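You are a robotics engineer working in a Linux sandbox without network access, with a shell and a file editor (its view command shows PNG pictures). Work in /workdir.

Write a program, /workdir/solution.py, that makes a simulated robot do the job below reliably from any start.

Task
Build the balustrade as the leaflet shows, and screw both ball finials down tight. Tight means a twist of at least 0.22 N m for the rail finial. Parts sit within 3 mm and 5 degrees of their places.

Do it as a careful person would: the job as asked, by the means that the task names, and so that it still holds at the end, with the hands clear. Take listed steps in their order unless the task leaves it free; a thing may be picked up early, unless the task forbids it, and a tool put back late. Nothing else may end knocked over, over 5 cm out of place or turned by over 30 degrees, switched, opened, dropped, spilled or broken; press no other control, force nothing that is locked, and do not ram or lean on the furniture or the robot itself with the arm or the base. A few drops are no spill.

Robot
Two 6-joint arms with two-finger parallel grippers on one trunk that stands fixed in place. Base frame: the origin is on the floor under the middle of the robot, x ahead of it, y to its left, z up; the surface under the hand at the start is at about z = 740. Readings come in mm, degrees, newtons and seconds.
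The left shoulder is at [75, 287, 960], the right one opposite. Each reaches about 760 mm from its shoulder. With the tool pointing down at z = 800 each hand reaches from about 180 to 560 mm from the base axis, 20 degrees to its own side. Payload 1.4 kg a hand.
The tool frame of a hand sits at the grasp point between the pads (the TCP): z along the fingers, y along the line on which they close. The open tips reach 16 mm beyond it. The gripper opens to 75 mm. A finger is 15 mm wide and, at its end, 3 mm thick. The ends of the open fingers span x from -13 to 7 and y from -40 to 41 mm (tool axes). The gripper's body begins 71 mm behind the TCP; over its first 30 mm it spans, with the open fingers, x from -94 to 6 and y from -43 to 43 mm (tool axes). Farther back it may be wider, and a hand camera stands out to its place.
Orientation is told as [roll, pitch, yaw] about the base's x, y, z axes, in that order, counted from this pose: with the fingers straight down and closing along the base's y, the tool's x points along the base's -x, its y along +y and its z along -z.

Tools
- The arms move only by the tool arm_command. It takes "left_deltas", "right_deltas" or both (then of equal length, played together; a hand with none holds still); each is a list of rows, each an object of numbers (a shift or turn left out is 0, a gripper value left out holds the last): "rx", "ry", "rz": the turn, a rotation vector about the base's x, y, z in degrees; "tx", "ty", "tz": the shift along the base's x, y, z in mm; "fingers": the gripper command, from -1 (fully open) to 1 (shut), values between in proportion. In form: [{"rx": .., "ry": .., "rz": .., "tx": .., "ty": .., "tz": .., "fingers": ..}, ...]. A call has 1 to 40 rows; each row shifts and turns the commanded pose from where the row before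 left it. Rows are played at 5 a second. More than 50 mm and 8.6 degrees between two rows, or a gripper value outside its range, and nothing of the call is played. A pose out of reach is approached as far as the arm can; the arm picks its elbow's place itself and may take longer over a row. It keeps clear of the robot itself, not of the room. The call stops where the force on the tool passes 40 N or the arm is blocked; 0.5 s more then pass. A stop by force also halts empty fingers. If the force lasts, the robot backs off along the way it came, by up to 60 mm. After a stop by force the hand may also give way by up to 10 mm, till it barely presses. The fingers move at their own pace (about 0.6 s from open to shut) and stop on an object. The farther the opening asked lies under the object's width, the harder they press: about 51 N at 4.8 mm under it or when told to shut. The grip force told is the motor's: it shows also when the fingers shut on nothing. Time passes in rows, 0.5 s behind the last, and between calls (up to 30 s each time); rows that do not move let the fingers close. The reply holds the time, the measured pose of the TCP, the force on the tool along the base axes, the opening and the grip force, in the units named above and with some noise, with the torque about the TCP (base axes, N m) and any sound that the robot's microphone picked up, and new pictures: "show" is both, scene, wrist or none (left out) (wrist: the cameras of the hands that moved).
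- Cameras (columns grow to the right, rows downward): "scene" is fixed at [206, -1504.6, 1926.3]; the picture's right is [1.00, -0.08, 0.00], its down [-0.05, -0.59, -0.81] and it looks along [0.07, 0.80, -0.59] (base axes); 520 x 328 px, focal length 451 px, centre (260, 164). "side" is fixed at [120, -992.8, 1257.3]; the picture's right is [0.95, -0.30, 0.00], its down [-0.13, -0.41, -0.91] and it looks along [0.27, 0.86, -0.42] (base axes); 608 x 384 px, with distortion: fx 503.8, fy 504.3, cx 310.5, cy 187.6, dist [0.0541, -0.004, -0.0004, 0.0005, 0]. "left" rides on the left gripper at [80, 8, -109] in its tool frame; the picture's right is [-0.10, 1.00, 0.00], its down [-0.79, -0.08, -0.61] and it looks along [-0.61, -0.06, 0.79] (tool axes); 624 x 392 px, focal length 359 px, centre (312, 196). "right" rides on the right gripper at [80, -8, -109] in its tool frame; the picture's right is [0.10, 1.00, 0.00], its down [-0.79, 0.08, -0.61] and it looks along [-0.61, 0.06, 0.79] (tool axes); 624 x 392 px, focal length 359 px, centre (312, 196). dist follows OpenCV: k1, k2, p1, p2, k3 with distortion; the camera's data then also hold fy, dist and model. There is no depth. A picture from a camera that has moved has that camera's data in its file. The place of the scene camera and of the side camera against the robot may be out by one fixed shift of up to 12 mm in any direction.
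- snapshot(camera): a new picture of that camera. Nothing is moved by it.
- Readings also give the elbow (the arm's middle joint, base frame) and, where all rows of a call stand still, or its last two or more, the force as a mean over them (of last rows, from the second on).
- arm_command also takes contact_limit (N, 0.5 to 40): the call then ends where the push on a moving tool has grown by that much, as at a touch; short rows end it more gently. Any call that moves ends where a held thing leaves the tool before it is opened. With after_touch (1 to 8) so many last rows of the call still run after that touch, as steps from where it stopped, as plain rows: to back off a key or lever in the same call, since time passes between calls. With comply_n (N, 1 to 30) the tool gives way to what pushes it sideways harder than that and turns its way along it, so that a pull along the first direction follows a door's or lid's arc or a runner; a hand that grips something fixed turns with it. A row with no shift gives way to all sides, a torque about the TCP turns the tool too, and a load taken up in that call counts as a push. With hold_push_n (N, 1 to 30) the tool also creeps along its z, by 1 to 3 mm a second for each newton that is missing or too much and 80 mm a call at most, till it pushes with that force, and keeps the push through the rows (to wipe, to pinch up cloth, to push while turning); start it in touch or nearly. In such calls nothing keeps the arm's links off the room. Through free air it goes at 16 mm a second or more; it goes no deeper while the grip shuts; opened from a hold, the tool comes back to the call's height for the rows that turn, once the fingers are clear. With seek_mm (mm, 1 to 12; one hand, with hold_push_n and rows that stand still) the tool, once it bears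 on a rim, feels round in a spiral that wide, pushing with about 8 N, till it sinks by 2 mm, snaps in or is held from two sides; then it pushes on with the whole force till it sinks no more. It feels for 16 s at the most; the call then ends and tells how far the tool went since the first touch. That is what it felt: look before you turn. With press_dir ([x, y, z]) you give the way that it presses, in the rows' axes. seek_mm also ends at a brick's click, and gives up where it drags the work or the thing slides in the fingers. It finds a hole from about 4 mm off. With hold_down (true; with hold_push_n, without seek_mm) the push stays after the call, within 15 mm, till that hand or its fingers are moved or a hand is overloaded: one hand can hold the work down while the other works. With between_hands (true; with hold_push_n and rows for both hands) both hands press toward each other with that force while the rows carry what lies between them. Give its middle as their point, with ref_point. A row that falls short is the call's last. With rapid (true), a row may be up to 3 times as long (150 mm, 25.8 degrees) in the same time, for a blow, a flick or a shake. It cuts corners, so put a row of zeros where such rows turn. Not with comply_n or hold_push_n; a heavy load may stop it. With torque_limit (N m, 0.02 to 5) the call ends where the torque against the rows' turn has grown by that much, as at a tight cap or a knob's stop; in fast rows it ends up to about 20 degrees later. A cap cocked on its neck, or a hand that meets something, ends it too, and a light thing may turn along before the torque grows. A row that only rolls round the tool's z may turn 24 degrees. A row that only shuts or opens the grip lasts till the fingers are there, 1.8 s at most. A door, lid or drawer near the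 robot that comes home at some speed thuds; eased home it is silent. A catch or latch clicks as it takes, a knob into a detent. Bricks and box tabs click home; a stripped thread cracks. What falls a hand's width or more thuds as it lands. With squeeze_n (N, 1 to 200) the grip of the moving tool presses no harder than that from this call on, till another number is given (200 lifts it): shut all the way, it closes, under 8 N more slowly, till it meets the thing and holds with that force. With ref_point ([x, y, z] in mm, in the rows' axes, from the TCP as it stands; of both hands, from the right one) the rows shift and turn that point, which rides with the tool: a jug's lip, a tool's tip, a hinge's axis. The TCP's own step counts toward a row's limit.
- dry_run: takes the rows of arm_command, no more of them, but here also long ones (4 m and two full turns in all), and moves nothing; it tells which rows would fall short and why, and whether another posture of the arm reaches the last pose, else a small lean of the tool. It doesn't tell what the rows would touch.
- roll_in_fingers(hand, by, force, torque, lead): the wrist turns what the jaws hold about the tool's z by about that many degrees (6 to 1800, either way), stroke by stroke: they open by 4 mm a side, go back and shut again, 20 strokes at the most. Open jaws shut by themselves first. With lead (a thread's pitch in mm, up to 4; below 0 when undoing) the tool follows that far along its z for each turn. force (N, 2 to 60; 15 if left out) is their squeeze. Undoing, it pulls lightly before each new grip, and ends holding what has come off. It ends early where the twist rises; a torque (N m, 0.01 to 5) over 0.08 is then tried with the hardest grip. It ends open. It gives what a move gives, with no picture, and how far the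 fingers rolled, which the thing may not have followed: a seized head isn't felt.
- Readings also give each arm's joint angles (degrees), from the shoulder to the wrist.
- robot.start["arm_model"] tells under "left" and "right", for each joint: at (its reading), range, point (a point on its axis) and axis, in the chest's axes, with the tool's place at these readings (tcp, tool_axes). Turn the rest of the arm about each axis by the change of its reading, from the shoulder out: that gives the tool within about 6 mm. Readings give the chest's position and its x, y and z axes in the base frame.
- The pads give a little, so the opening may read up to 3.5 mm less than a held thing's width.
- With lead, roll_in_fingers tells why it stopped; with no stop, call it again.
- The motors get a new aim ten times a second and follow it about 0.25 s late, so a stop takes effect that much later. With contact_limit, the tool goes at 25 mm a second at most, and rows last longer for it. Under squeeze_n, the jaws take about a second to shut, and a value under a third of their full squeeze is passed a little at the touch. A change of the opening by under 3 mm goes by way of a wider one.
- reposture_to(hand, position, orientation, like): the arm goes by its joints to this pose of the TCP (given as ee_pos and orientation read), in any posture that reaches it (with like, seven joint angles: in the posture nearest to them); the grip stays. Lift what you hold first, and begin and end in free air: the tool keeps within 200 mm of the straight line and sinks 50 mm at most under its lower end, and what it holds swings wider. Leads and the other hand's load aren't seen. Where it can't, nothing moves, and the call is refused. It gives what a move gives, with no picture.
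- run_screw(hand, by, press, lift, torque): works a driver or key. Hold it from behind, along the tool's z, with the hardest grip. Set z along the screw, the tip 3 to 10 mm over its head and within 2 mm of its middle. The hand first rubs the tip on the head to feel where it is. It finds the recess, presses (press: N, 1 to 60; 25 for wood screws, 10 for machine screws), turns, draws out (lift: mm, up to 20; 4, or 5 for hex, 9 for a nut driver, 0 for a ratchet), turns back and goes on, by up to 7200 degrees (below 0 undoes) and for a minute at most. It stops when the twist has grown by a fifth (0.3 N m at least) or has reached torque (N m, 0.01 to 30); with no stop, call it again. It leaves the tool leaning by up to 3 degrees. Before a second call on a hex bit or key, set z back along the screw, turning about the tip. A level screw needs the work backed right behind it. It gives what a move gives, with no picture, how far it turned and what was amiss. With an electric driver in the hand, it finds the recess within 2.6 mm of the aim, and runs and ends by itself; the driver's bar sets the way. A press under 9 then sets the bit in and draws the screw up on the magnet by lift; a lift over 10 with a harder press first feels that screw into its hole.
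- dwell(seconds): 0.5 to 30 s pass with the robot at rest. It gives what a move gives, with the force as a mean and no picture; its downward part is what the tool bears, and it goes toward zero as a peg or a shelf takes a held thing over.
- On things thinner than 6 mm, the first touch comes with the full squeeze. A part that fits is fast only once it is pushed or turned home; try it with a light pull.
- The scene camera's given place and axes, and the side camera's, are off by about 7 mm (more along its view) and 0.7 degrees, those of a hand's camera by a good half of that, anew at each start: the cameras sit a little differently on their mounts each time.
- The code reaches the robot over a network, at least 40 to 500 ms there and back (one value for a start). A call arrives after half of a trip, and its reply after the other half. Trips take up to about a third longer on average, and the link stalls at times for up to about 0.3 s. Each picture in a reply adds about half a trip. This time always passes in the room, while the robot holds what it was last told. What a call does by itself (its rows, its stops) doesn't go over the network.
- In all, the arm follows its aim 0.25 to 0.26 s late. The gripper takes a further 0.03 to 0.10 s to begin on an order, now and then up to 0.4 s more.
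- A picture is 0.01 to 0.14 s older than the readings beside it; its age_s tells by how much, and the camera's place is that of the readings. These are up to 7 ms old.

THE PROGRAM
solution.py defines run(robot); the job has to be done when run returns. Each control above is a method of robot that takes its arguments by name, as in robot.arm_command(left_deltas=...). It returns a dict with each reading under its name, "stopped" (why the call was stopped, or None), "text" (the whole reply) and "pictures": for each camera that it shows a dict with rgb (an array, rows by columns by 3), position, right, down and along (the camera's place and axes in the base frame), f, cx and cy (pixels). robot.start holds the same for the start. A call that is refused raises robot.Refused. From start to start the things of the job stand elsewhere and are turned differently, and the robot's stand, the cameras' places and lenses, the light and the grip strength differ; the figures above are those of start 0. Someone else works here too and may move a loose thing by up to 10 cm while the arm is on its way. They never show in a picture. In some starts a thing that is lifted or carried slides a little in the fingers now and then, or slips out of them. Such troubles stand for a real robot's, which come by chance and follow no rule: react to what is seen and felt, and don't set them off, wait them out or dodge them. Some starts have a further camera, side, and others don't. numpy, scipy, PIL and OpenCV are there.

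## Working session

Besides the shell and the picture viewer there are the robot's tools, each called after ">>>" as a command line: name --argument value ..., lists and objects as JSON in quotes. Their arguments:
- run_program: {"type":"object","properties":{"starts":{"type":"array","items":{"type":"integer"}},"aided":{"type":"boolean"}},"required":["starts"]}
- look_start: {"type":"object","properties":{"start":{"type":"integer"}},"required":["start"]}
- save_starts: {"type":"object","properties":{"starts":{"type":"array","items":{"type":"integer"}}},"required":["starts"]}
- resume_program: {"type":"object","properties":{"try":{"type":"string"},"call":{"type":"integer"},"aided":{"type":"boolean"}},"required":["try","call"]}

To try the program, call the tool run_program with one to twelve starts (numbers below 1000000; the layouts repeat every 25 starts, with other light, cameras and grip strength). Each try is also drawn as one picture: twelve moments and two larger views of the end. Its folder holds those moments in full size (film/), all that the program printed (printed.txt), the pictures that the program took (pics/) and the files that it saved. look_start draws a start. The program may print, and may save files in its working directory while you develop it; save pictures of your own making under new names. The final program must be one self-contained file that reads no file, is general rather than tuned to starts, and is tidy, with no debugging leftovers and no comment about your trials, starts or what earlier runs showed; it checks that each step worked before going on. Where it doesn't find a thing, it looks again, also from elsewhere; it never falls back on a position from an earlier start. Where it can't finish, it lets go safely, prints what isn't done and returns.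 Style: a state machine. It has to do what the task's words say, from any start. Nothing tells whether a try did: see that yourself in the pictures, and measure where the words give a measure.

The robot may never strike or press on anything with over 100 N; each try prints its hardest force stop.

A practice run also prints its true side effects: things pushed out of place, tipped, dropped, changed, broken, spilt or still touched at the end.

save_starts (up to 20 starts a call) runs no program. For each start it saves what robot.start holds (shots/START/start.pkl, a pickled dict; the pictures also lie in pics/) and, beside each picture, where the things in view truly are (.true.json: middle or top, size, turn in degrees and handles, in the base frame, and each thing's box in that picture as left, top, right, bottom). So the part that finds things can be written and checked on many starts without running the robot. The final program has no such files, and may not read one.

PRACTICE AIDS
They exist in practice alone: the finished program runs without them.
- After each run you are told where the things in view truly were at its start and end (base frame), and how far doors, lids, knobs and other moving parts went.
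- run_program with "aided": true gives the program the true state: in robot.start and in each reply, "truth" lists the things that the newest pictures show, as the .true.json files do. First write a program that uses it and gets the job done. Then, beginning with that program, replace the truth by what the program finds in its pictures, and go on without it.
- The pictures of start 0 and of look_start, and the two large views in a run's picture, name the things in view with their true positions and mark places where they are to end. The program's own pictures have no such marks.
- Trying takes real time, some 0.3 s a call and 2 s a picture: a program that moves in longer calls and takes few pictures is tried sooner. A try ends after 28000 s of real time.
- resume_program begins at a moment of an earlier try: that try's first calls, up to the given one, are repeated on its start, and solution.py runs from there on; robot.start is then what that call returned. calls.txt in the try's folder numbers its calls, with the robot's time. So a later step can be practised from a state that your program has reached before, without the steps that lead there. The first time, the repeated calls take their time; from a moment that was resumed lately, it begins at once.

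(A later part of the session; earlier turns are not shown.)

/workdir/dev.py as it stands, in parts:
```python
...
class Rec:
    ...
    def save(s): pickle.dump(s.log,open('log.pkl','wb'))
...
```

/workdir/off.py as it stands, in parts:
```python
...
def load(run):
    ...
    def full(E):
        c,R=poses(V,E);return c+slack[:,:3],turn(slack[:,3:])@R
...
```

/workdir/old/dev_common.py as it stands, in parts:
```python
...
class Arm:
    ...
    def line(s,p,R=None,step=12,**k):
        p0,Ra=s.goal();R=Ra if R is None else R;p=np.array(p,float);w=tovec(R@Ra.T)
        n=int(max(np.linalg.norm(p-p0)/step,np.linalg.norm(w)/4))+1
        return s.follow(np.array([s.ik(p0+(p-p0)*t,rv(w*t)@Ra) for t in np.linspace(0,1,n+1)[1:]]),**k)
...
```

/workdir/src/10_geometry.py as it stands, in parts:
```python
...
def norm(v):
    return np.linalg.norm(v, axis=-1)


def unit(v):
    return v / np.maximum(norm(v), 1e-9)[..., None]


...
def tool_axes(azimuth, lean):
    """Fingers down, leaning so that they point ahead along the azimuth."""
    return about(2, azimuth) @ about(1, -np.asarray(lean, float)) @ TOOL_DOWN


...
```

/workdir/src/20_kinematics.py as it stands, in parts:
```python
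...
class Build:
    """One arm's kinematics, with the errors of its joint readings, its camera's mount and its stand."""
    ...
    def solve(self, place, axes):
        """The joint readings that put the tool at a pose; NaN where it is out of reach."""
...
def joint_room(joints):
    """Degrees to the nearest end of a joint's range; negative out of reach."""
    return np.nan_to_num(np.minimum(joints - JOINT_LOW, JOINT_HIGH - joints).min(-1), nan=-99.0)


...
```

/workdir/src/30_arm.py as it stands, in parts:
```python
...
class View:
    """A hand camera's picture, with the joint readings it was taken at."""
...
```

View /workdir/v/a.png

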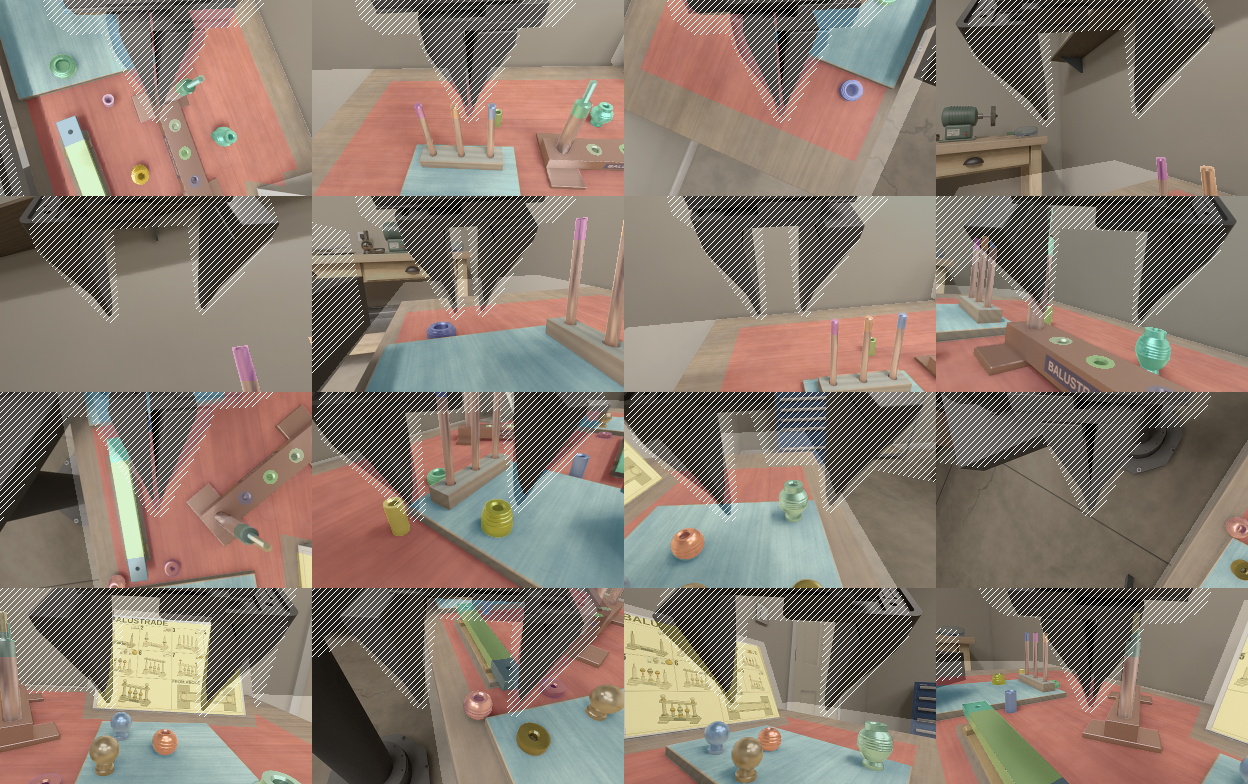

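View /workdir/start0/pics/000_side.png

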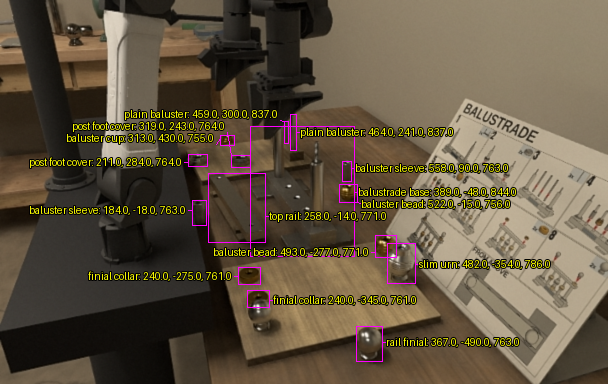

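```bash
cd /workdir; mkdir -p net; cat > nn.py <<'E'
"""numpy U-Net with a tape, its loss and its data"""
import os;os.environ['OPENBLAS_NUM_THREADS']='1'
import numpy as np,cv2,pickle,glob,time,sys
from scipy.linalg.blas import sgemm
cv2.setNumThreads(1)
CL='other table board rest holder leaflet base beam shaft cover sleeve cup bead urn collar finial tip stud shoulder hole eye'.split();NC=len(CL);F=359.4;C=np.array([311.5,195.5]);f4=np.float32
SH={'stem':(9,24,32),'a1':(9,32,32),'a2':(9,32,32),'down1':(1,128,48),'b1':(9,48,48),'b2':(9,48,48),'down2':(1,192,64),'c1':(9,64,64),'c2':(9,64,64),'d1':(9,64,64),'d2':(9,64,64),
 'up2':(1,64,192),'e1':(9,48,48),'e2':(9,48,48),'up1':(1,48,192),'skip':(1,32,48),'f1':(9,48,48),'f2':(9,48,48),'head':(1,48,96),'out':(1,96,48)}
SIZE=sum(int(np.prod(s))+s[2] for s in SH.values())
def split(v):
    o={};i=0
    for k,s in SH.items(): n=int(np.prod(s));o[k]=(v[i:i+n].reshape(s),v[i+n:i+n+s[2]]);i+=n+s[2]
    return o
def init(v):
    r=np.random.default_rng(0)
    for k,(w,b) in split(v).items(): w[:]=r.normal(size=w.shape)*np.sqrt(2/w.shape[0]/w.shape[1])*(.2 if k[1:]=='2' or k=='out' else .6 if k[:2] in('up','sk') else 1);b[:]=0
def s2d(x,n=2): h,w,c=x.shape;return x.reshape(h//n,n,w//n,n,c).transpose(0,2,1,3,4).reshape(h//n,w//n,n*n*c)
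def d2s(x): h,w,c=x.shape;return x.reshape(h,w,2,2,c//4).transpose(0,2,1,3,4).reshape(2*h,2*w,c//4)
def pad(x,d,relu=False):
    h,w,c=x.shape;X=np.zeros((h+2*d+2,w+d,c),f4)
    if relu: np.maximum(x,0,out=X[d+1:d+1+h,:w])
    else: X[d+1:d+1+h,:w]=x
    return X
def acc(W,X,offs,M,Y):
    ch=max(64,10**6//(W.shape[1]*W.shape[2])//16*16)
    for s in range(0,M,ch):
        e=min(M,s+ch);y=Y[s:e].T
        for k,o in enumerate(offs): sgemm(1,W[k].T,X[o+s:o+e].T,1,y,overwrite_c=1)
class Net:
    def __init__(s,v,train=False):
        s.P=split(v);s.S={}
        if train: s.g=np.zeros(SIZE,f4);s.G=split(s.g)
    def refresh(s): s.T={k:np.ascontiguousarray(w.transpose(0,2,1)) for k,(w,b) in s.P.items()}
    def conv(s,k,x,d=1,relu=True):
        W,b=s.P[k];h,w,c=x.shape
        if len(W)==1: X=np.maximum(x,0) if relu else np.ascontiguousarray(x);offs=[0];ww=w;d=0
        else: X=pad(x,d,relu);ww=w+d;offs=[(d+1+i*d)*ww+j*d for i in(-1,0,1) for j in(-1,0,1)]
        Y=np.empty((h*ww,len(b)),f4);Y[:]=b;acc(W,X.reshape(-1,c),offs,h*ww,Y);s.S[k]=X,offs,d,relu;return Y.reshape(h,ww,-1)[:,:w]
    def back(s,k,g,need=True):
        X,offs,d,relu=s.S[k];GW,Gb=s.G[k];h,w,co=g.shape;c=X.shape[2];ww=w+d;M=h*ww;Gp=(pad(g,d) if d else np.ascontiguousarray(g)).reshape(-1,co);o0=offs[len(offs)//2];Xf=X.reshape(-1,c)
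        Gb+=np.ones(M,f4)@Gp[o0:o0+M];ch=max(64,10**6//(c*co)//16*16)
        for a in range(0,M,ch):
            e=min(M,a+ch);y=Gp[o0+a:o0+e].T
            for n,o in enumerate(offs): sgemm(1,y,Xf[o+a:o+e].T,1,GW[n].T,trans_b=1,overwrite_c=1)
        if not need: return
        D=np.zeros((M,c),f4);acc(s.T[k],Gp,offs[::-1],M,D)
        if relu: D*=Xf[o0:o0+M]>0
        return D.reshape(h,ww,c)[:,:w]
    def forward(s,x):
        res=lambda k,x,d=1:x+s.conv(k+'2',s.conv(k+'1',x,d),d)
        a=res('a',s.conv('stem',x,relu=False));b=res('b',s.conv('down1',s2d(a)));c=res('d',res('c',s.conv('down2',s2d(b))),2)
        e=res('e',b+d2s(s.conv('up2',c)));f=res('f',s.conv('skip',a)+d2s(s.conv('up1',e)))
        return s.conv('out',s.conv('head',f,relu=False))
    def backward(s,g):
        res=lambda k,g:g+s.back(k+'1',s.back(k+'2',g))
        f=res('f',s.back('head',s.back('out',g)));e=res('e',s.back('up1',s2d(f)));c=res('c',res('d',s.back('up2',s2d(e))))
        b=res('b',e+d2s(s.back('down2',c)));a=res('a',s.back('skip',f)+d2s(s.back('down1',b)));s.back('stem',a,False)
def encode(L):
    """log picture -> 24 channels at a quarter of the size"""
    y=cv2.transform(L,np.full((1,3),1/3));c=cv2.transform(cv2.resize(L,None,fx=.5,fy=.5,interpolation=cv2.INTER_AREA),np.array([[2.5,0,-2.5],[-3,6,-3]]))
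    y=s2d(y[...,None],4);m=y@np.full((16,1),1/16,f4)
    return np.concatenate([3*y-2.3*m,s2d(c)-np.tile(f4([.8,0]),4)],2)
LOG=(np.log(np.arange(256)+12.)-4.5).astype(f4)
def local(v,d): return np.c_[v[:,:2]-d[:,:2]*(((v*d).sum(1)+v[:,2])/(1+d[:,2]))[:,None],(v*d).sum(1)]
IJ=[0,1,2,0,0,1],[0,1,2,1,2,2]
class Data:
    def __init__(s,files,boost={}):
        s.I=[];inst=[];w=[]
        for f in files:
            fd=os.open(f[:-2]+'bin',os.O_RDONLY);bo=max([1]+[b for k,b in boost.items() if k in f]) if not any(k in f and b<1 for k,b in boost.items()) else min(b for k,b in boost.items() if k in f)
            for e in pickle.load(open(f,'rb')):
                e['fd']=fd;e['boost']=bo;T=e['T'];n=len(s.I);s.I.append(e)
                for k in np.flatnonzero(e['area']>4):
                    odd=T[k,0]<17 and abs(T[k,4:7]@e['up']-(1 if T[k,0]<16 else np.sign(T[k,4:7]@e['up'])))>.03
                    inst.append((n,k));w.append(bo*min(e['area'][k],500)**.6*(3.5 if odd else 1)*(2 if T[k,0] in(17,19,20) else 1)*(e['focus'][k] if 'focus' in e else 1))
        s.inst=np.array(inst);s.cw=np.cumsum(w)/np.sum(w);b=[e['boost'] for e in s.I];s.pw=np.cumsum(b)/np.sum(b)
    def read(s,e):
        b=np.frombuffer(os.pread(e['fd'],e['n'][0]+e['n'][1],e['at']),'B');return cv2.imdecode(b[:e['n'][0]],1)[...,::-1].copy(),cv2.imdecode(b[e['n'][0]:],0)
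    def crop(s,r,n):
        if r.random()<.8:
            i,k=s.inst[np.searchsorted(s.cw,r.random())];e=s.I[i];u=np.clip(e['T'][k,1:3]/max(e['T'][k,3],1)*F,-C+30,C-30)
        else: e=s.I[np.searchsorted(s.pw,r.random())];u=r.uniform(-1,1,2)*(C-60)
        im,ids=s.read(e);sc=np.exp(np.clip(r.normal(0,.16),-.35,.4));a=r.uniform(-np.pi,np.pi) if r.random()<.35 else r.normal(0,.3)
        Q=np.array([[np.cos(a),-np.sin(a)],[np.sin(a),np.cos(a)]])*[r.choice([-1,1]),1];s0=2*u/(1+np.sqrt(1+u@u/F**2))+r.uniform(-.3,.3,2)*n/sc;s0=np.clip(s0,[-225,-140],[225,140])
        def src(g):
            A=(Q/sc).astype(f4);x=g[None]*A[0,0]+(g*A[1,0]+f4(s0[0]))[:,None];y=g[None]*A[0,1]+(g*A[1,1]+f4(s0[1]))[:,None];k=1/np.maximum(1-(x*x+y*y)*f4(.25/F**2),f4(.05));return x*k+f4(C[0]),y*k+f4(C[1])
        g=np.arange(n,dtype=f4)-f4((n-1)/2);im=cv2.remap(im,*src(g),cv2.INTER_LINEAR);g=g[::4]+f4(1.5);x,y=src(g);lab=cv2.remap(ids,x/2-f4(.25),y/2-f4(.25),cv2.INTER_NEAREST)
        if r.random()<.25: im=cv2.GaussianBlur(im,(5,5),r.uniform(.3,1))
        elif r.random()<.15: im=cv2.addWeighted(im,1.6,cv2.GaussianBlur(im,(5,5),1),-.6,0)
        gain=np.exp(r.normal(0,.2)+r.normal(0,.045,3));lut=np.log(np.minimum(110*(np.arange(256)[:,None]/110)**np.exp(r.normal(0,.08))*gain,255)+12)-4.5
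        if r.random()<.25: im=cv2.add(im,(r.standard_normal((n,n,3),f4)*r.uniform(1,4)),dtype=cv2.CV_8U)
        X=encode(cv2.LUT(im,lut.astype(f4)[None]));X[...,16:]*=f4(np.exp(r.normal(0,.12)))
        T=e['T'].astype(float);D=np.linalg.norm(T[:,1:4],axis=1);d=T[:,1:4]/D[:,None];m=2*F/(1.0001+d[:,2]);v=local(T[:,4:7],d);v[:,:2]=v[:,:2]@Q.T
        Y=np.c_[T[:,0],(d[:,:2]*m[:,None]-s0)@Q.T*sc,np.log(m*sc/D),v[:,IJ[0]]*v[:,IJ[1]],v,T[:,7],e['area']*sc*sc/4]
        return X,lab,Y.astype(f4),g,e.get('loose',0.)
SET=np.zeros((2,32,NC),f4)
for k in range(NC): SET[:,k,k]=1;SET[1,k,0]=1 if k<6 else .5
SET[:,NC,:6]=1
def loss(o,lab,Y,g,loose,st):
    h,w,_=o.shape;o=o.reshape(h*w,-1);lab=lab.ravel();maybe=lab>>7;k=(lab&127).astype(int);I=np.flatnonzero(k>=32);y=Y[k[I]-32];k[I]=y[:,0]
    z=o[:,:NC];p=np.exp(z-z.max(1,keepdims=True));p/=(p@np.ones(NC,f4))[:,None];S=SET[maybe,k]
    if loose: S[(k<6)|(k==NC),15]=loose
    q=p*S+1e-9*S;t=q@np.ones(NC,f4);q/=t[:,None];wc=np.where(k==8,f4(2),f4(1));size=np.maximum(y[:,-1],6);wc[I]=np.clip(25/size**.5,1.2,5)
    G=np.zeros_like(o);G[:,:NC]=(p-q)*(wc*f4(.008))[:,None];st[0]+=-(np.log(t)*wc).sum();st[1]+=h*w
    if len(I):
        r=o[I,NC:NC+13];wr=y[:,-2]*np.where(maybe[I],q[I,k[I]],1)*.25/size**.6;e=16*r[:,:2]+np.c_[g[I%w],g[I//w]]-y[:,1:3];sg=np.exp(np.clip(r[:,2],-1.5,4));n=np.sqrt((e*e).sum(1)+.09*np.exp(2*y[:,3])*.5+.04)
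        D=np.zeros_like(r);D[:,:2]=16*e/(n*np.sqrt(sg))[:,None]*.11;D[:,2]=.25*np.clip(2-n/sg,-6,2);D[:,3]=1.2*np.clip((r[:,3]-y[:,3])/.04,-1,1)
        a=r[:,4:10]-y[:,4:10];D[:,4:10]=1.3*a/np.sqrt((a*a).sum(1,keepdims=True)+.01);a=r[:,10:13]-y[:,10:13];D[:,10:13]=.8*a/np.sqrt((a*a).sum(1,keepdims=True)+.2)*np.isin(k[I],(12,14,10,19),invert=True)[:,None]
        G[I,NC:NC+13]=D*wr[:,None];st[2]+=wr.sum();st[3]+=wr@np.log(np.linalg.norm(e,axis=1)+.2);st[4]+=wr@abs(r[:,3]-y[:,3]);st[5]+=wr@np.linalg.norm(r[:,4:10]-y[:,4:10],axis=1);st[6]+=wr@(p[I].argmax(1)==k[I])
    return G.reshape(h,w,-1)
E
cat > train.py <<'E'
"""train.py out minutes lr [from] ; env DATA (globs), BOOST (dict), PROCS, QUANT (step as share of a layer's spread)"""
from nn import *
import multiprocessing as mp
out,mins,lr=sys.argv[1],float(sys.argv[2]),float(sys.argv[3]);Q=float(os.environ.get('QUANT',0))
D=Data(sorted(f for g in os.environ.get('DATA','lab/*.ix').split() for f in glob.glob(g)),eval(os.environ.get('BOOST','{}')));print(len(D.I),'pictures',len(D.inst),'instances',SIZE,'weights',flush=True)
sh=np.frombuffer(mp.RawArray('f',4*SIZE),f4).reshape(4,SIZE);V,M,S,EMA=sh;steps=mp.RawValue('i',0);lock=mp.Lock()
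if len(sys.argv)>4: V[:]=np.load(sys.argv[4])
else: init(V)
EMA[:]=V;t0=time.time()
def ortho(A):
    T=A.shape[0]<A.shape[1];A=(A.T if T else A)/(np.linalg.norm(A)+1e-12)
    for _ in range(5): B=A.T@A;A=3.4445*A+A@(-4.775*B+2.0315*B@B)
    return A.T if T else A
def quantised(v):
    v=v.copy()
    for k,(w,b) in split(v).items(): s=w.std()*Q*(.15 if k in('stem','out','head') else .4 if len(w)==1 else 1);w[:]=np.round(w/s)*s
    return v
def work(n):
    os.nice(10);r=np.random.default_rng([n,int(t0)]);W=V.copy();net=Net(W,True);st=np.zeros(7);last=time.time();U=np.zeros(SIZE,f4);gn=None
    while (t:=(time.time()-t0)/60/mins)<1:
        W[:]=quantised(V) if Q else V;net.refresh();net.g[:]=0;px=0
        while px<(9+14*t)*176**2:
            size=int(r.choice([144,176,256],p=[.5,.35,.15]));X,lab,Y,g,loose=D.crop(r,size);net.backward(loss(net.forward(X),lab,Y,g,loose,st));px+=size**2
        g=net.g;a=float(np.linalg.norm(g));gn=gn or a
        if not np.isfinite(a): continue
        g/=max(a/1.5,gn);gn=.98*gn+.02*min(a,3*gn)
        with lock:
            steps.value+=1;k=steps.value;M[:]=.9*M+.1*g;S[:]=.99*S+.01*g*g
        rate=lr*min(k/150,1,(1-t)/.7+.01);U[:]=.9*M+.1*g;A=split(U/(np.sqrt(S/(1-.99**k))+1e-9));P=split(V)
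        for key,(w,b) in split(U).items():
            b[:]=A[key][1]
            if key=='out': w[:]=.5*A[key][0]
            else: w[:]=ortho(w.reshape(-1,w.shape[2])).reshape(w.shape)*(.2*max(w.shape[0]*w.shape[1],w.shape[2])**.5)+.04*P[key][0]
        with lock: V[:]-=rate*U;EMA[:]+=.01*(V-EMA)
        if n==0 and time.time()-last>60:
            last=time.time();print('%.0f min step %d ce %.4f px %.2f scale %.3f axis %.3f hit %.3f'%(t*mins,k,st[0]/st[1],np.exp(st[3]/st[2])-.2,*(st[4:]/st[2])),flush=True);st[:]=0;np.save(out,V if Q else EMA)
ps=[mp.get_context('fork').Process(target=work,args=(n,)) for n in range(int(os.environ.get('PROCS',2)))]
[p.start() for p in ps];[p.join() for p in ps];np.save(out,V if Q else EMA);print('done',steps.value)
E
cat > pack.py <<'E'
import pickle,sys,os
def pack(name,L):
    with open(name+'.bin.tmp','wb') as f:
        for e in L: e['at']=f.tell();e['n']=len(e['jpg']),len(e['ids']);f.write(e.pop('jpg').tobytes()+e.pop('ids').tobytes())
    os.replace(name+'.bin.tmp',name+'.bin');pickle.dump(L,open(name+'.ix','wb'))
if __name__=='__main__':
  for f in sys.argv[1:]:
    L=pickle.load(open(f,'rb'))
    for e in L: e['loose']=.3
    pack(f[:-3],L);os.remove(f)
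E
python3 pack.py lab/*.lb; df -h /workdir | tail -1
cat > /tmp/g.py <<'E'
import sys;sys.path.insert(0,'/workdir')
from nn import *
v=np.zeros(SIZE,f4);init(v);net=Net(v,True);net.refresh();r=np.random.default_rng(0);x=r.normal(size=(16,16,24)).astype(f4);g=r.normal(size=(16,16,48)).astype(f4)
o=net.forward(x).copy();net.backward(g);print(SIZE,o.std())
for k in SH:
    w=net.P[k][0];d=net.G[k][0]/np.linalg.norm(net.G[k][0])*1e-3;w+=d;a=(net.forward(x)*g).sum();w-=2*d;b=(net.forward(x)*g).sum();w+=d;print(k,'%.3f'%((a-b)/2/(d*net.G[k][0]).sum()),end=' ')
D=Data(glob.glob('lab/*.ix'));st=np.zeros(7);T=np.zeros(4)
for i in range(50):
    t0=time.time();X,lab,Y,g,l=D.crop(r,176);t1=time.time();o=net.forward(X);t2=time.time();G=loss(o,lab,Y,g,l,st);t3=time.time();net.backward(G);T+=np.diff([t0,t1,t2,t3,time.time()])
print(T*20,X.std((0,1)),X.mean((0,1)))
E
python3 /tmp/g.py
```

```text
/dev/vda        252G  3.5G   78G   5% /
349232 0.3501609
stem 0.999 a1 0.997 a2 0.997 down1 1.001 b1 1.000 b2 1.000 down2 1.000 c1 0.999 c2 0.998 d1 1.000 d2 1.000 up2 1.000 e1 0.999 e2 1.000 up1 1.000 skip 1.000 f1 1.000 f2 1.000 head 1.000 out 1.000 [5.20507812 5.32778263 0.99574089 8.89012814] [0.71128154 0.7044306  0.6786361  0.65429014 0.6202324  0.6017717
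 0.5991864  0.58758706 0.5946076  0.57984054 0.57718503 0.5881567
 0.62217337 0.62174344 0.6316334  0.6478625  0.50939995 0.22494291
 0.50985736 0.21675791 0.5056814  0.217164   0.48944083 0.22137229] [-0.37495282 -0.37396735 -0.36181834 -0.343617   -0.334813   -0.32971707
 -0.32544076 -0.3088393  -0.3061677  -0.30526724 -0.29555425 -0.27792224
 -0.28133056 -0.27583423 -0.2592663  -0.24473453 -0.08829804 -0.01768736
 -0.08561426 -0.01955695 -0.07716918 -0.02534772 -0.06620763 -0.02069597]
```

```bash
cd /workdir; (setsid nohup python3 train.py net/r1.npy 30 0.006 > net/r1.txt 2>&1 &); python3 - <<'E'
import pickle,numpy as np
L=pickle.load(open('runs/012_start15/log.pkl','rb'))
for n,k,r in L:
    if n=='roll_in_fingers': print(r['text'][:1500]);break
E
cat runs/012_start15/printed.txt | cut -c1-260 | head -20; cat fake.py
```

```text
clock: 73.0
left_ee_pos: [166.3, 585.2, 1155.5]
left_orientation: [-1.5, -41.5, 70.7]
left_ft_force: [0.0, 0.7, -0.1]
left_moment: [-0.02, 0.05, -0.02]
left_finger_gap: 75.0
left_finger_force: 0.1
left_joint angles: [-70.3, -10.5, 0.0, 79.1, 69.9, 88.7, 0.3]
left_elbow: [51.0, 274.0, 1220.0]
right_ee_pos: [400.9, -208.9, 968.2]
right_orientation: [4.3, -1.2, -92.5]
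right_ft_force: [1.6, 1.2, -0.2]
right_moment: [-0.05, -0.21, 0.04]
right_finger_gap: 33.6
right_finger_force: 12.6
right_joint angles: [8.9, 11.7, 0.0, 94.2, 70.1, 92.0, 101.2]
right_elbow: [133.1, -289.0, 1218.8]
chest position: [0.1, -0.1, 960.0]
chest axes: [[1.0, 0.0, 0.0001], [0.0, 1.0, 0.0], [-0.0001, 0.0, 1.0]]
fingers rolled: 112.0
strokes: 5
stopped: the arm has no room for the strokes
grip t15 [ 229.6 -501.2  783.1] lag [-0.3  0.8  0.6 -0.6 -0.8  0.6] F [1.2, 0.8, 3.4] [0.04, 0.02, -0.02] gap 33.6 [([229.0, -501.0, 778.0], -97.0, 0)]
[ 0.4 -0.  -1.6]
over t33 [ 400.4 -216.   980.7] lag [ 0.6 -2.1  0.7 -0.5  0.7 -1.1] F [6.4, 1.8, 0.5] [-0.09, 0.04, 0.05] gap 33.6 [([401.0, -216.0, 974.0], -50.0, 2)]
down t35 [ 399.7 -215.   976.7] lag [ 0.4 -1.8  0.8 -0.7  0.7 -0.8] F [5.5, 2.1, 2.5] [-0.38, 0.28, 0.04] gap 33.6 [([400.0, -215.0, 970.0], -51.0, 0)]
down t36 [ 399.8 -215.   976.5] lag [ 0.4 -1.5  1.1 -0.9  0.7 -0.8] F [5.7, 1.5, 4.5] [-0.44, 0.28, 0.04] gap 33.6 [([400.0, -215.0, 970.0], -51.0, 0)]
down t37 [ 399.6 -214.9  976.3] lag [ 0.4 -1.1  1.3 -1.1  0.7 -0.8] F [6.1, 1.9, 3.8] [-0.41, 0.27, 0.05] gap 33.6 [([400.0, -215.0, 970.0], -51.0, 0)]
roll t73 [ 402.9 -211.9  966.9] lag [  6.   10.5 -16.8   5.   -0.   88.5] F [1.6, 1.2, -0.2] [-0.05, -0.21, 0.04] gap 33.6 [([401.0, -215.0, 970.0], -157.0, 0)]
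    ['fingers rolled: 112.0', 'strokes: 5', 'stopped: the arm has no room for the strokes']
roll t103 [ 401.6 -218.3  948.6] lag [  6.1  13.8 -24.9  10.6   0.3 104.5] F [2.6, 1.3, -0.3] [-0.07, 0.05, 0.03] gap 30.9 [([400.0, -216.0, 970.0], -159.0, 0)]
    ['fingers rolled: 3.0', 'strokes: 3', 'stopped: the arm has no room for the strokes']
roll t133 [ 401.4 -217.4  935.3] lag [  6.   12.8 -26.7  12.9   0.4 103.3] F [3.1, -0.8, -0.2] [-0.02, -0.06, 0.1] gap 29.2 [([401.0, -216.0, 970.0], -159.0, 0)]
    ['fingers rolled: 3.0', 'strokes: 3', 'stopped: the arm has no room for the strokes']
roll t162 [ 402.1 -217.   928.9] lag [  6.5  13.8 -29.7  16.4  -0.6 104.3] F [4.2, 0.2, 2.9] [-0.03, 0.2, 0.09] gap 28.1 [([400.0, -216.0, 970.0], -162.0, 0)]
    ['fingers rolled: 3.0', 'strokes: 3', 'stopped: the arm has no room for the strokes']
roll t197 [ 404.  -215.   929.3] lag [  6.5  13.8 -29.8  17.   -1.3 104.3] F [3.6, 1.3, 2.2] [-0.03, 0.11, 0.04] gap 28.3 [([401.0, -216.0, 970.0], -164.0, 0)]
    ['fingers rolled: 3.0', 'strokes: 3', 'stopped: the arm has no room for the strokes']
roll t233 [ 405.1 -213.8  929.3] lag [  6.8  14.4 -30.8  18.4  -2.3 104.5] F [2.4, 1.0, 0.5] [-0.1, 0.07, 0.02] gap 28.3 [([401.0, -216.0, 970.0], -165.0, 0)]
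    ['fingers rolled: 3.0', 'strokes: 3', 'stopped: the arm has no room for the strokes']
roll t265 [ 405.7 -211.8  929.5] lag [  7.1  14.2 -30.8  18.6  -3.6 104.5] F [2.2, 0.9, 2.0] [-0.05, 0.06, -0.02] gap 28.3 [([401.0, -217.0, 970.0], -167.0, 0)]
    ['fingers rolled: 3.0', 'strokes: 3', 'stopped: the arm has no room for the strokes']
import pickle,sys,numpy as np,importlib.util,json,os,time
from kin import *
class Fake:
    class Refused(Exception): pass
    def __init__(s,n):
        s.start=pickle.load(open(f'/workdir/shots/{n}/start.pkl','rb'));s.start['truth']=json.load(open(f'/workdir/shots/{n}/pics/000_scene.true.json'))['things'];s.st=dict(s.start);s.t=0
        s.pose={h:fk(h,canon(h,s.start[h+'_joint angles'])) for h in('left','right')}
    def arm_command(s,show='none',**k):
        for h in s.pose:
            for r in k.get(h+'_deltas',[]):
                d=np.array([r.get(x,0) for x in('tx','ty','tz')]);w=[r.get(x,0) for x in('rx','ry','rz')]
                assert np.linalg.norm(d)<=50 and np.linalg.norm(w)<=8.6,(d,w)
                p,R=s.pose[h];s.pose[h]=p+d,rv(w)@R;s.t+=.2
            a=ik(h,*s.pose[h]);g=1 if h=='left' else -1
            s.st[h+'_joint angles']=[-g*a[0],a[1],0,a[2]+90,a[3]+90,g*a[4]+90,g*a[5]];s.st[h+'_ee_pos']=s.pose[h][0].tolist()
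        s.t+=.8;s.st['clock']=s.t
        s.st['pictures']=s.start['pictures']
        return dict(s.st)
    def __getattr__(s,n): return lambda **k:dict(s.st)
sp=importlib.util.spec_from_file_location('sol','/workdir/solution.py');m=importlib.util.module_from_spec(sp);sys.modules['sol']=m;sp.loader.exec_module(m)
for n in sys.argv[1:]:
    os.makedirs(f'/tmp/start{n}',exist_ok=True);os.chdir(f'/tmp/start{n}');f=Fake(int(n));t=time.time();m.run(f);print(n,'time',f.t,'cpu',time.time()-t)
```

```bash
cd /workdir; cat net/r1.txt; cat > /tmp/m.py <<'E'
import sys;sys.path.insert(0,'/workdir')
from off import *
B=Build(1);az=np.arange(-180,180,5.)
def run(ok):
    best=c=0
    for o in np.r_[ok]: c=c+1 if o else 0;best=max(best,c)
    return best*5
print('screw range by radius (rows) and lean');L=[0,10,15,20,30,40,50,60,75,90];print('   ',L)
for r in range(240,720,40):
    p=np.array([60+r,300,972.]);print(r,[run(joint_room(B.solve(p+0*az[:,None],tool_axes(az,l+0*az)))>3) for l in L])
print('rail: best joint room, by x (rows), y, for yaw')
for yaw in(90,60,30,0):
  print('yaw',yaw,list(range(-150,151,50)))
  for x in range(380,640,40):
    row=[]
    for y in range(-150,151,50):
        best=-99
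        for s in(1,-1):
            a,l=[g.ravel() for g in np.meshgrid([yaw,yaw+180],np.arange(-35,48,4.))]
            r=np.minimum(*[joint_room(Build(s).solve(np.array([x,y,z])+0*a[:,None],tool_axes(a,l))) for z in(975,920)]);best=max(best,r.max())
        row.append(int(best))
    print(x,row)
E
python3 /tmp/m.py
```

```text
bash: line 99: setsid: command not found
screw range by radius (rows) and lean
    [0, 10, 15, 20, 30, 40, 50, 60, 75, 90]
240 [245, 235, 225, 220, 205, 185, 165, 145, 115, 0]
280 [245, 235, 225, 225, 205, 185, 170, 155, 135, 15]
320 [245, 235, 225, 225, 195, 185, 175, 165, 135, 35]
360 [245, 235, 225, 205, 185, 175, 165, 165, 145, 115]
400 [65, 215, 195, 185, 175, 175, 165, 155, 145, 125]
440 [10, 125, 155, 155, 165, 165, 165, 155, 145, 125]
480 [0, 0, 0, 115, 145, 145, 155, 155, 145, 125]
520 [0, 0, 0, 0, 95, 125, 135, 145, 145, 135]
560 [0, 0, 0, 0, 0, 85, 115, 125, 135, 135]
600 [0, 0, 0, 0, 0, 0, 85, 105, 125, 135]
640 [0, 0, 0, 0, 0, 0, 25, 75, 115, 135]
680 [0, 0, 0, 0, 0, 0, 0, 25, 85, 105]
rail: best joint room, by x (rows), y, for yaw
yaw 90 [-150, -100, -50, 0, 50, 100, 150]
380 [28, 41, 48, 46, 48, 42, 28]
420 [24, 32, 40, 41, 40, 32, 25]
460 [20, 26, 31, 34, 31, 26, 20]
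500 [14, 19, 22, 13, 22, 19, 14]
540 [4, 9, 8, -1, 8, 9, 4]
580 [-99, -99, -99, -99, -99, -99, -99]
620 [-99, -99, -99, -99, -99, -99, -99]
yaw 60 [-150, -100, -50, 0, 50, 100, 150]
380 [50, 53, 57, 60, 64, 54, 40]
420 [55, 58, 61, 62, 56, 44, 29]
460 [53, 56, 58, 54, 45, 33, 14]
500 [50, 53, 49, 42, 32, 16, 4]
540 [42, 40, 35, 26, 12, -40, -6]
580 [25, 22, 14, 0, -34, -39, -99]
620 [-8, -17, -23, -28, -99, -99, -99]
yaw 30 [-150, -100, -50, 0, 50, 100, 150]
380 [49, 54, 56, 60, 63, 50, 38]
420 [55, 57, 60, 65, 56, 43, 41]
460 [60, 61, 66, 58, 47, 35, 42]
500 [65, 63, 56, 47, 36, 34, 42]
540 [56, 52, 45, 35, 20, 25, 38]
580 [43, 38, 30, 17, -8, 2, 22]
620 [26, 19, 7, -60, -59, -6, -9]
yaw 0 [-150, -100, -50, 0, 50, 100, 150]
380 [50, 53, 54, 49, 54, 53, 50]
420 [55, 57, 56, 50, 55, 57, 55]
460 [58, 60, 56, 47, 56, 60, 58]
500 [63, 59, 49, 37, 49, 58, 63]
540 [55, 48, 37, 23, 37, 47, 55]
580 [42, 34, 22, 0, 22, 34, 42]
620 [26, 15, -8, -31, -9, 15, 26]
```

```bash
cd /workdir; nohup python3 train.py net/r1.npy 30 0.006 > net/r1.txt 2>&1 &
sleep 130; cat /workdir/net/r1.txt; free -m
```

```text
2300 pictures 15528 instances 349232 weights
1 min step 569 ce 1.3406 px 9.71 scale 0.322 axis 0.715 hit 0.181
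2 min step 1106 ce 0.9321 px 8.20 scale 0.301 axis 0.654 hit 0.350
               total        used        free      shared  buff/cache   available
Mem:            3984         467        3225          18         526        3516
Swap:              0           0           0
```

```bash
cd /workdir; cat net/r1.txt; ps aux 2>/dev/null | grep train | head -5
```

```text
2300 pictures 15528 instances 349232 weights
1 min step 569 ce 1.3406 px 9.71 scale 0.322 axis 0.715 hit 0.181
2 min step 1106 ce 0.9321 px 8.20 scale 0.301 axis 0.654 hit 0.350
3 min step 1613 ce 0.8248 px 7.88 scale 0.287 axis 0.638 hit 0.407
4 min step 2032 ce 0.7554 px 7.43 scale 0.287 axis 0.624 hit 0.444
5 min step 2505 ce 0.7197 px 7.46 scale 0.278 axis 0.627 hit 0.459
6 min step 2977 ce 0.6687 px 7.25 scale 0.277 axis 0.619 hit 0.481
7 min step 3417 ce 0.6617 px 7.11 scale 0.277 axis 0.614 hit 0.489
8 min step 3849 ce 0.6330 px 7.00 scale 0.272 axis 0.610 hit 0.514
9 min step 4281 ce 0.6162 px 6.84 scale 0.262 axis 0.609 hit 0.523
10 min step 4691 ce 0.6007 px 6.75 scale 0.264 axis 0.600 hit 0.537
11 min step 5138 ce 0.5922 px 6.79 scale 0.262 axis 0.600 hit 0.538
12 min step 5610 ce 0.5452 px 6.59 scale 0.253 axis 0.594 hit 0.568
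13 min step 6057 ce 0.5134 px 6.45 scale 0.253 axis 0.590 hit 0.575
14 min step 6478 ce 0.4752 px 5.99 scale 0.242 axis 0.576 hit 0.611
15 min step 6892 ce 0.4735 px 6.16 scale 0.244 axis 0.573 hit 0.605
16 min step 7268 ce 0.4508 px 5.89 scale 0.237 axis 0.568 hit 0.619
17 min step 7632 ce 0.4233 px 5.72 scale 0.234 axis 0.566 hit 0.638
18 min step 7990 ce 0.4051 px 5.56 scale 0.224 axis 0.563 hit 0.639
19 min step 8335 ce 0.3862 px 5.32 scale 0.220 axis 0.552 hit 0.660
20 min step 8669 ce 0.3545 px 5.22 scale 0.213 axis 0.549 hit 0.681
21 min step 8990 ce 0.3495 px 5.13 scale 0.212 axis 0.537 hit 0.678
22 min step 9306 ce 0.3383 px 4.87 scale 0.204 axis 0.533 hit 0.697
23 min step 9616 ce 0.3103 px 4.76 scale 0.197 axis 0.532 hit 0.712
24 min step 9921 ce 0.2995 px 4.65 scale 0.197 axis 0.518 hit 0.716
25 min step 10217 ce 0.2892 px 4.43 scale 0.189 axis 0.514 hit 0.729
agent     5030  0.0  0.0   4320  2680 ?        S    00:34   0:00 grep train
```

```bash
cd /workdir; cat > /tmp/g.py <<'E'
import sys;sys.path.insert(0,'/workdir')
from nn import *
v=np.load(sys.argv[1]);net=Net(v,True);net.refresh();r=np.random.default_rng(0)
D=Data(glob.glob('lab/*.ix'));st=np.zeros(7);A={k:[] for k in SH};ims=[]
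for i in range(24):
    X,lab,Y,g,l=D.crop(r,176);o=net.forward(X);G=loss(o,lab,Y,g,l,st);net.backward(G)
    for k in SH: x=net.S[k][0];A[k].append(x.reshape(-1,x.shape[-1]))
    y=X[...,:16];y=(y+2.3*y.mean(2,keepdims=True)/.7)/3;im=np.clip(np.exp(y.reshape(44,44,4,4).transpose(0,2,1,3).reshape(176,176)+4.5)-12,0,255).astype('B');im=cv2.cvtColor(im,cv2.COLOR_GRAY2BGR)
    m=cv2.resize(((lab&127)>=32).astype('B'),(176,176),interpolation=0);im[...,2]=np.where(m,np.minimum(im[...,2]+60.,255),im[...,2])
    for y in Y:
        if abs(y[1:3]).max()<88: p=y[1:3]+87.5;cv2.circle(im,tuple(p.astype(int)),2,(0,255,0),-1);cv2.line(im,tuple(p.astype(int)),tuple((p+20*np.exp(y[3])*y[10:12]).astype(int)),(255,255,0))
    ims.append(im)
for k in SH:
    x=np.vstack(A[k]);print(k,'w %.3f b %.2f'%(net.P[k][0].std(),net.P[k][1].mean()),'in rms %.2f active %.2f dead %.2f'%(x.std(),(x>0).mean(),((x>0).mean(0)<.002).mean()),'g %.3f'%np.linalg.norm(net.G[k][0]))
cv2.imwrite('v/a.png',np.vstack([np.hstack(ims[i:i+6]) for i in range(0,24,6)]))
E
python3 /tmp/g.py net/r1.npy
```

```text
stem w 0.165 b -0.39 in rms 0.64 active 0.47 dead 0.00 g 233.825
a1 w 0.142 b -0.38 in rms 0.91 active 0.35 dead 0.00 g 121.261
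a2 w 0.109 b 0.08 in rms 0.91 active 0.10 dead 0.00 g 87.118
down1 w 0.121 b 0.02 in rms 1.44 active 0.33 dead 0.00 g 142.508
b1 w 0.142 b -0.23 in rms 0.53 active 0.17 dead 0.00 g 93.464
b2 w 0.129 b -0.17 in rms 0.61 active 0.10 dead 0.00 g 80.659
down2 w 0.130 b -0.12 in rms 1.04 active 0.16 dead 0.00 g 58.393
c1 w 0.135 b -0.32 in rms 0.89 active 0.14 dead 0.00 g 37.843
c2 w 0.129 b -0.13 in rms 0.93 active 0.05 dead 0.00 g 24.625
d1 w 0.137 b -0.08 in rms 1.36 active 0.09 dead 0.00 g 33.357
d2 w 0.125 b -0.46 in rms 1.96 active 0.11 dead 0.00 g 31.112
up2 w 0.101 b -0.05 in rms 3.43 active 0.08 dead 0.09 g 37.447
e1 w 0.120 b -0.21 in rms 1.49 active 0.13 dead 0.00 g 35.420
e2 w 0.112 b 0.06 in rms 0.94 active 0.08 dead 0.00 g 34.110
up1 w 0.066 b -0.08 in rms 2.14 active 0.17 dead 0.00 g 71.061
skip w 0.128 b -0.08 in rms 1.44 active 0.33 dead 0.00 g 63.145
f1 w 0.133 b -0.04 in rms 0.60 active 0.21 dead 0.00 g 48.612
f2 w 0.112 b 0.11 in rms 0.76 active 0.14 dead 0.00 g 52.334
head w 0.081 b -0.31 in rms 3.63 active 0.43 dead 0.00 g 96.350
out w 0.194 b -0.11 in rms 1.78 active 0.47 dead 0.00 g 152.318
```

View /workdir/v/a.png

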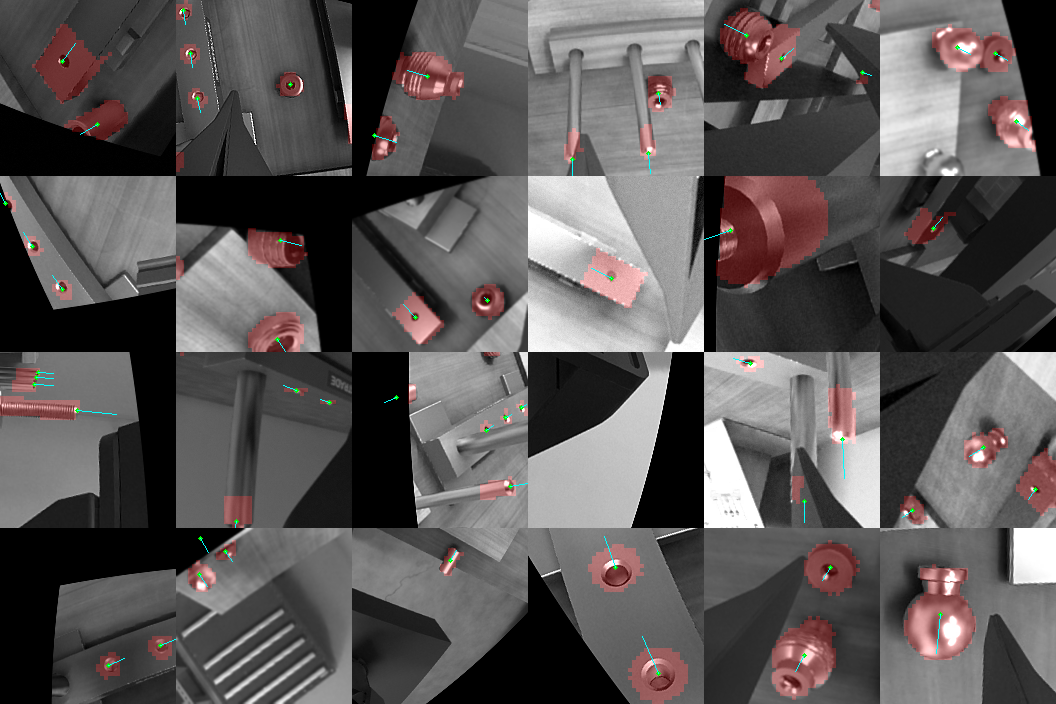

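```bash
cd /workdir; sleep 100; tail -4 net/r1.txt; STEP=2 python3 ev.py lab/010_start[1-5].ix 2>/dev/null
```

```text
24 min step 9921 ce 0.2995 px 4.65 scale 0.197 axis 0.518 hit 0.716
25 min step 10217 ce 0.2892 px 4.43 scale 0.189 axis 0.514 hit 0.729
26 min step 10514 ce 0.2740 px 4.39 scale 0.186 axis 0.510 hit 0.742
27 min step 10802 ce 0.2583 px 4.17 scale 0.176 axis 0.506 hit 0.747
per picture 0.053 s
kind n miss | near(<260) mm 50/90/99, err/blur 50/90 | far mm 50/90 | dist% 50/90 | axis 50/90 flips | tilted axis 50/90 | false q>.5
cover     105 0.00 [3.04 7.2  7.76] [2.12 4.33] [1.62 4.03] [ 6.99 19.81] [14.3  24.03] 0.00 0 5
sleeve    115 0.07 [5.26 8.65 9.5 ] [2.35 3.83] [3.74 9.04] [ 7.64 20.96] [15.08 22.7 ] 0.00 0 8
cup        30 0.44 [3.55 4.69 4.82] [2.32 2.87] [1.73 3.4 ] [ 4.45 11.05] [21.71 57.93] 0.07 [50.28 85.59] 0
bead      130 0.00 [1.32 4.6  5.85] [0.96 3.47] [1.35 4.26] [ 4.72 15.5 ] [10.66 25.37] 0.04 0 26
urn        54 0.21 [6.13 8.86 9.41] [2.94 4.42] [4.13 7.28] [ 7.29 23.05] [10.81 24.54] 0.20 0 4
collar    104 0.02 [0.89 2.73 4.71] [0.87 2.41] [0.94 2.03] [ 3.88 12.27] [15.11 28.72] 0.00 0 3
finial     82 0.04 [1.82 4.04 9.26] [1.18 3.19] [1.9  3.81] [ 7.35 18.08] [13.59 26.17] 0.00 0 25
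tip       161 0.04 [1.5  2.52 3.6 ] [1.67 3.01] [1.8  4.27] [ 9.13 33.7 ] [ 7.98 15.56] 0.00 0 17
stud       95 0.08 [1.69 5.38 6.34] [1.49 2.72] [3.11 8.21] [13.21 37.09] [ 9.03 20.04] 0.00 0 49
shoulder  122 0.01 [ 2.59  5.76 10.46] [1.75 3.24] [2.34 3.84] [12.94 32.2 ] [ 9.36 20.08] 0.00 0 8
hole      227 0.01 [2.3  3.47 4.31] [2.16 3.33] [2.08 3.42] [ 8.18 24.11] [28.56 51.1 ] 0.63 0 7
eye        97 0.00 [ 0.94  7.28 11.79] [1.26 4.42] [1.28 2.61] [ 5.73 21.74] [16.26 51.83] 0.04 0 4
```

```bash
cd /workdir; pkill -f train.py; python3 - <<'E'
s=open('nn.py').read()
s=s.replace("size=np.maximum(y[:,-1],6);","size=np.maximum(np.maximum(y[:,-1],np.bincount(lab[I]&127,minlength=128)[lab[I]&127]),6);")
s=s.replace("G[I,NC:NC+13]=D*wr[:,None];st[2]","G[I,NC:NC+13]=D*(wr*RW)[:,None];wr=wr*(maybe[I]==0);st[2]")
s=s.replace("SET=np.zeros","RW=float(os.environ.get('RW',1))\nSET=np.zeros")
open('nn.py','w').write(s)
E
export PROCS=1
python3 train.py net/x1.npy 3.05 0.006 > /tmp/x1 & RW=0.2 python3 train.py net/x2.npy 3.05 0.006 > /tmp/x2; wait; tail -n 4 /tmp/x1 /tmp/x2
python3 train.py net/x1.npy 3.05 0.002 > /tmp/x1 & RW=0.2 python3 train.py net/x2.npy 3.05 0.002 > /tmp/x2; wait; tail -n 4 /tmp/x1 /tmp/x2
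```

```text
==> /tmp/x1 <==
1 min step 266 ce 1.4600 px 9.93 scale 0.324 axis 0.708 hit 0.149
2 min step 456 ce 0.8256 px 7.19 scale 0.291 axis 0.617 hit 0.373
3 min step 607 ce 0.6231 px 6.20 scale 0.264 axis 0.593 hit 0.479
done 614

==> /tmp/x2 <==
1 min step 268 ce 1.4519 px 10.95 scale 0.338 axis 0.737 hit 0.155
2 min step 460 ce 0.8342 px 8.84 scale 0.312 axis 0.639 hit 0.364
3 min step 614 ce 0.6293 px 7.85 scale 0.291 axis 0.616 hit 0.489
done 620
==> /tmp/x1 <==
1 min step 265 ce 1.6699 px 10.76 scale 0.342 axis 0.736 hit 0.094
2 min step 453 ce 0.9229 px 7.91 scale 0.289 axis 0.639 hit 0.284
3 min step 606 ce 0.7328 px 6.98 scale 0.273 axis 0.606 hit 0.386
done 612

==> /tmp/x2 <==
1 min step 265 ce 1.6639 px 11.69 scale 0.357 axis 0.770 hit 0.095
2 min step 452 ce 0.9338 px 9.40 scale 0.310 axis 0.669 hit 0.287
3 min step 605 ce 0.7509 px 8.50 scale 0.300 axis 0.637 hit 0.386
done 610
```

```bash
cd /workdir; cat > /tmp/v.py <<'E'
import sys;sys.path.insert(0,'/workdir')
from lib import *
import nn
D=nn.Data(sorted(glob.glob('lab/010_start[1-5].ix')));eye=Eye();ims=[]
for n in (25,30,70,120,140,210):
    e=D.I[n];im,ids=D.read(e);v=eye.read(View(None,im,359.4,None,None));o=eye.respond(v);T=e['T']
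    sh=cv2.remap(im,eye.tangents*np.float32(359.4)+np.float32([311.5,195.5]),None,1)[...,::-1];col=np.random.default_rng(3).integers(40,255,(128,3));col[0]=0
    sh=(.75*255*(sh/255)**.7+.25*cv2.resize(col[o[...,:21].argmax(2)].astype('B'),(544,368),interpolation=0)).astype('B')
    px=lambda d:tuple((d[:2]/(1+d[2])*718.8+[271.5,183.5]).round().astype(int))
    k=o[...,:21].argmax(2)>=9
    for p in (eye.cells[k]+16*o[k][:,21:23]+[271.5,183.5]).round().astype(int): cv2.circle(sh,tuple(p),0,(0,255,255))
    for t in T:
        if t[3]>0: cv2.circle(sh,px(unit(t[1:4])),3,(0,255,0))
    for s in v.sightings: cv2.drawMarker(sh,px(s.ray),(0,0,255),0,7);cv2.putText(sh,'%s %.1f'%(s.kind,s.quality),px(s.ray),0,.4,(255,255,255))
    ims.append(sh)
cv2.imwrite('v/a.png',np.vstack([np.hstack(ims[i:i+2]) for i in range(0,6,2)]))
E
python3 /tmp/v.py
```

```text
(no output)
```

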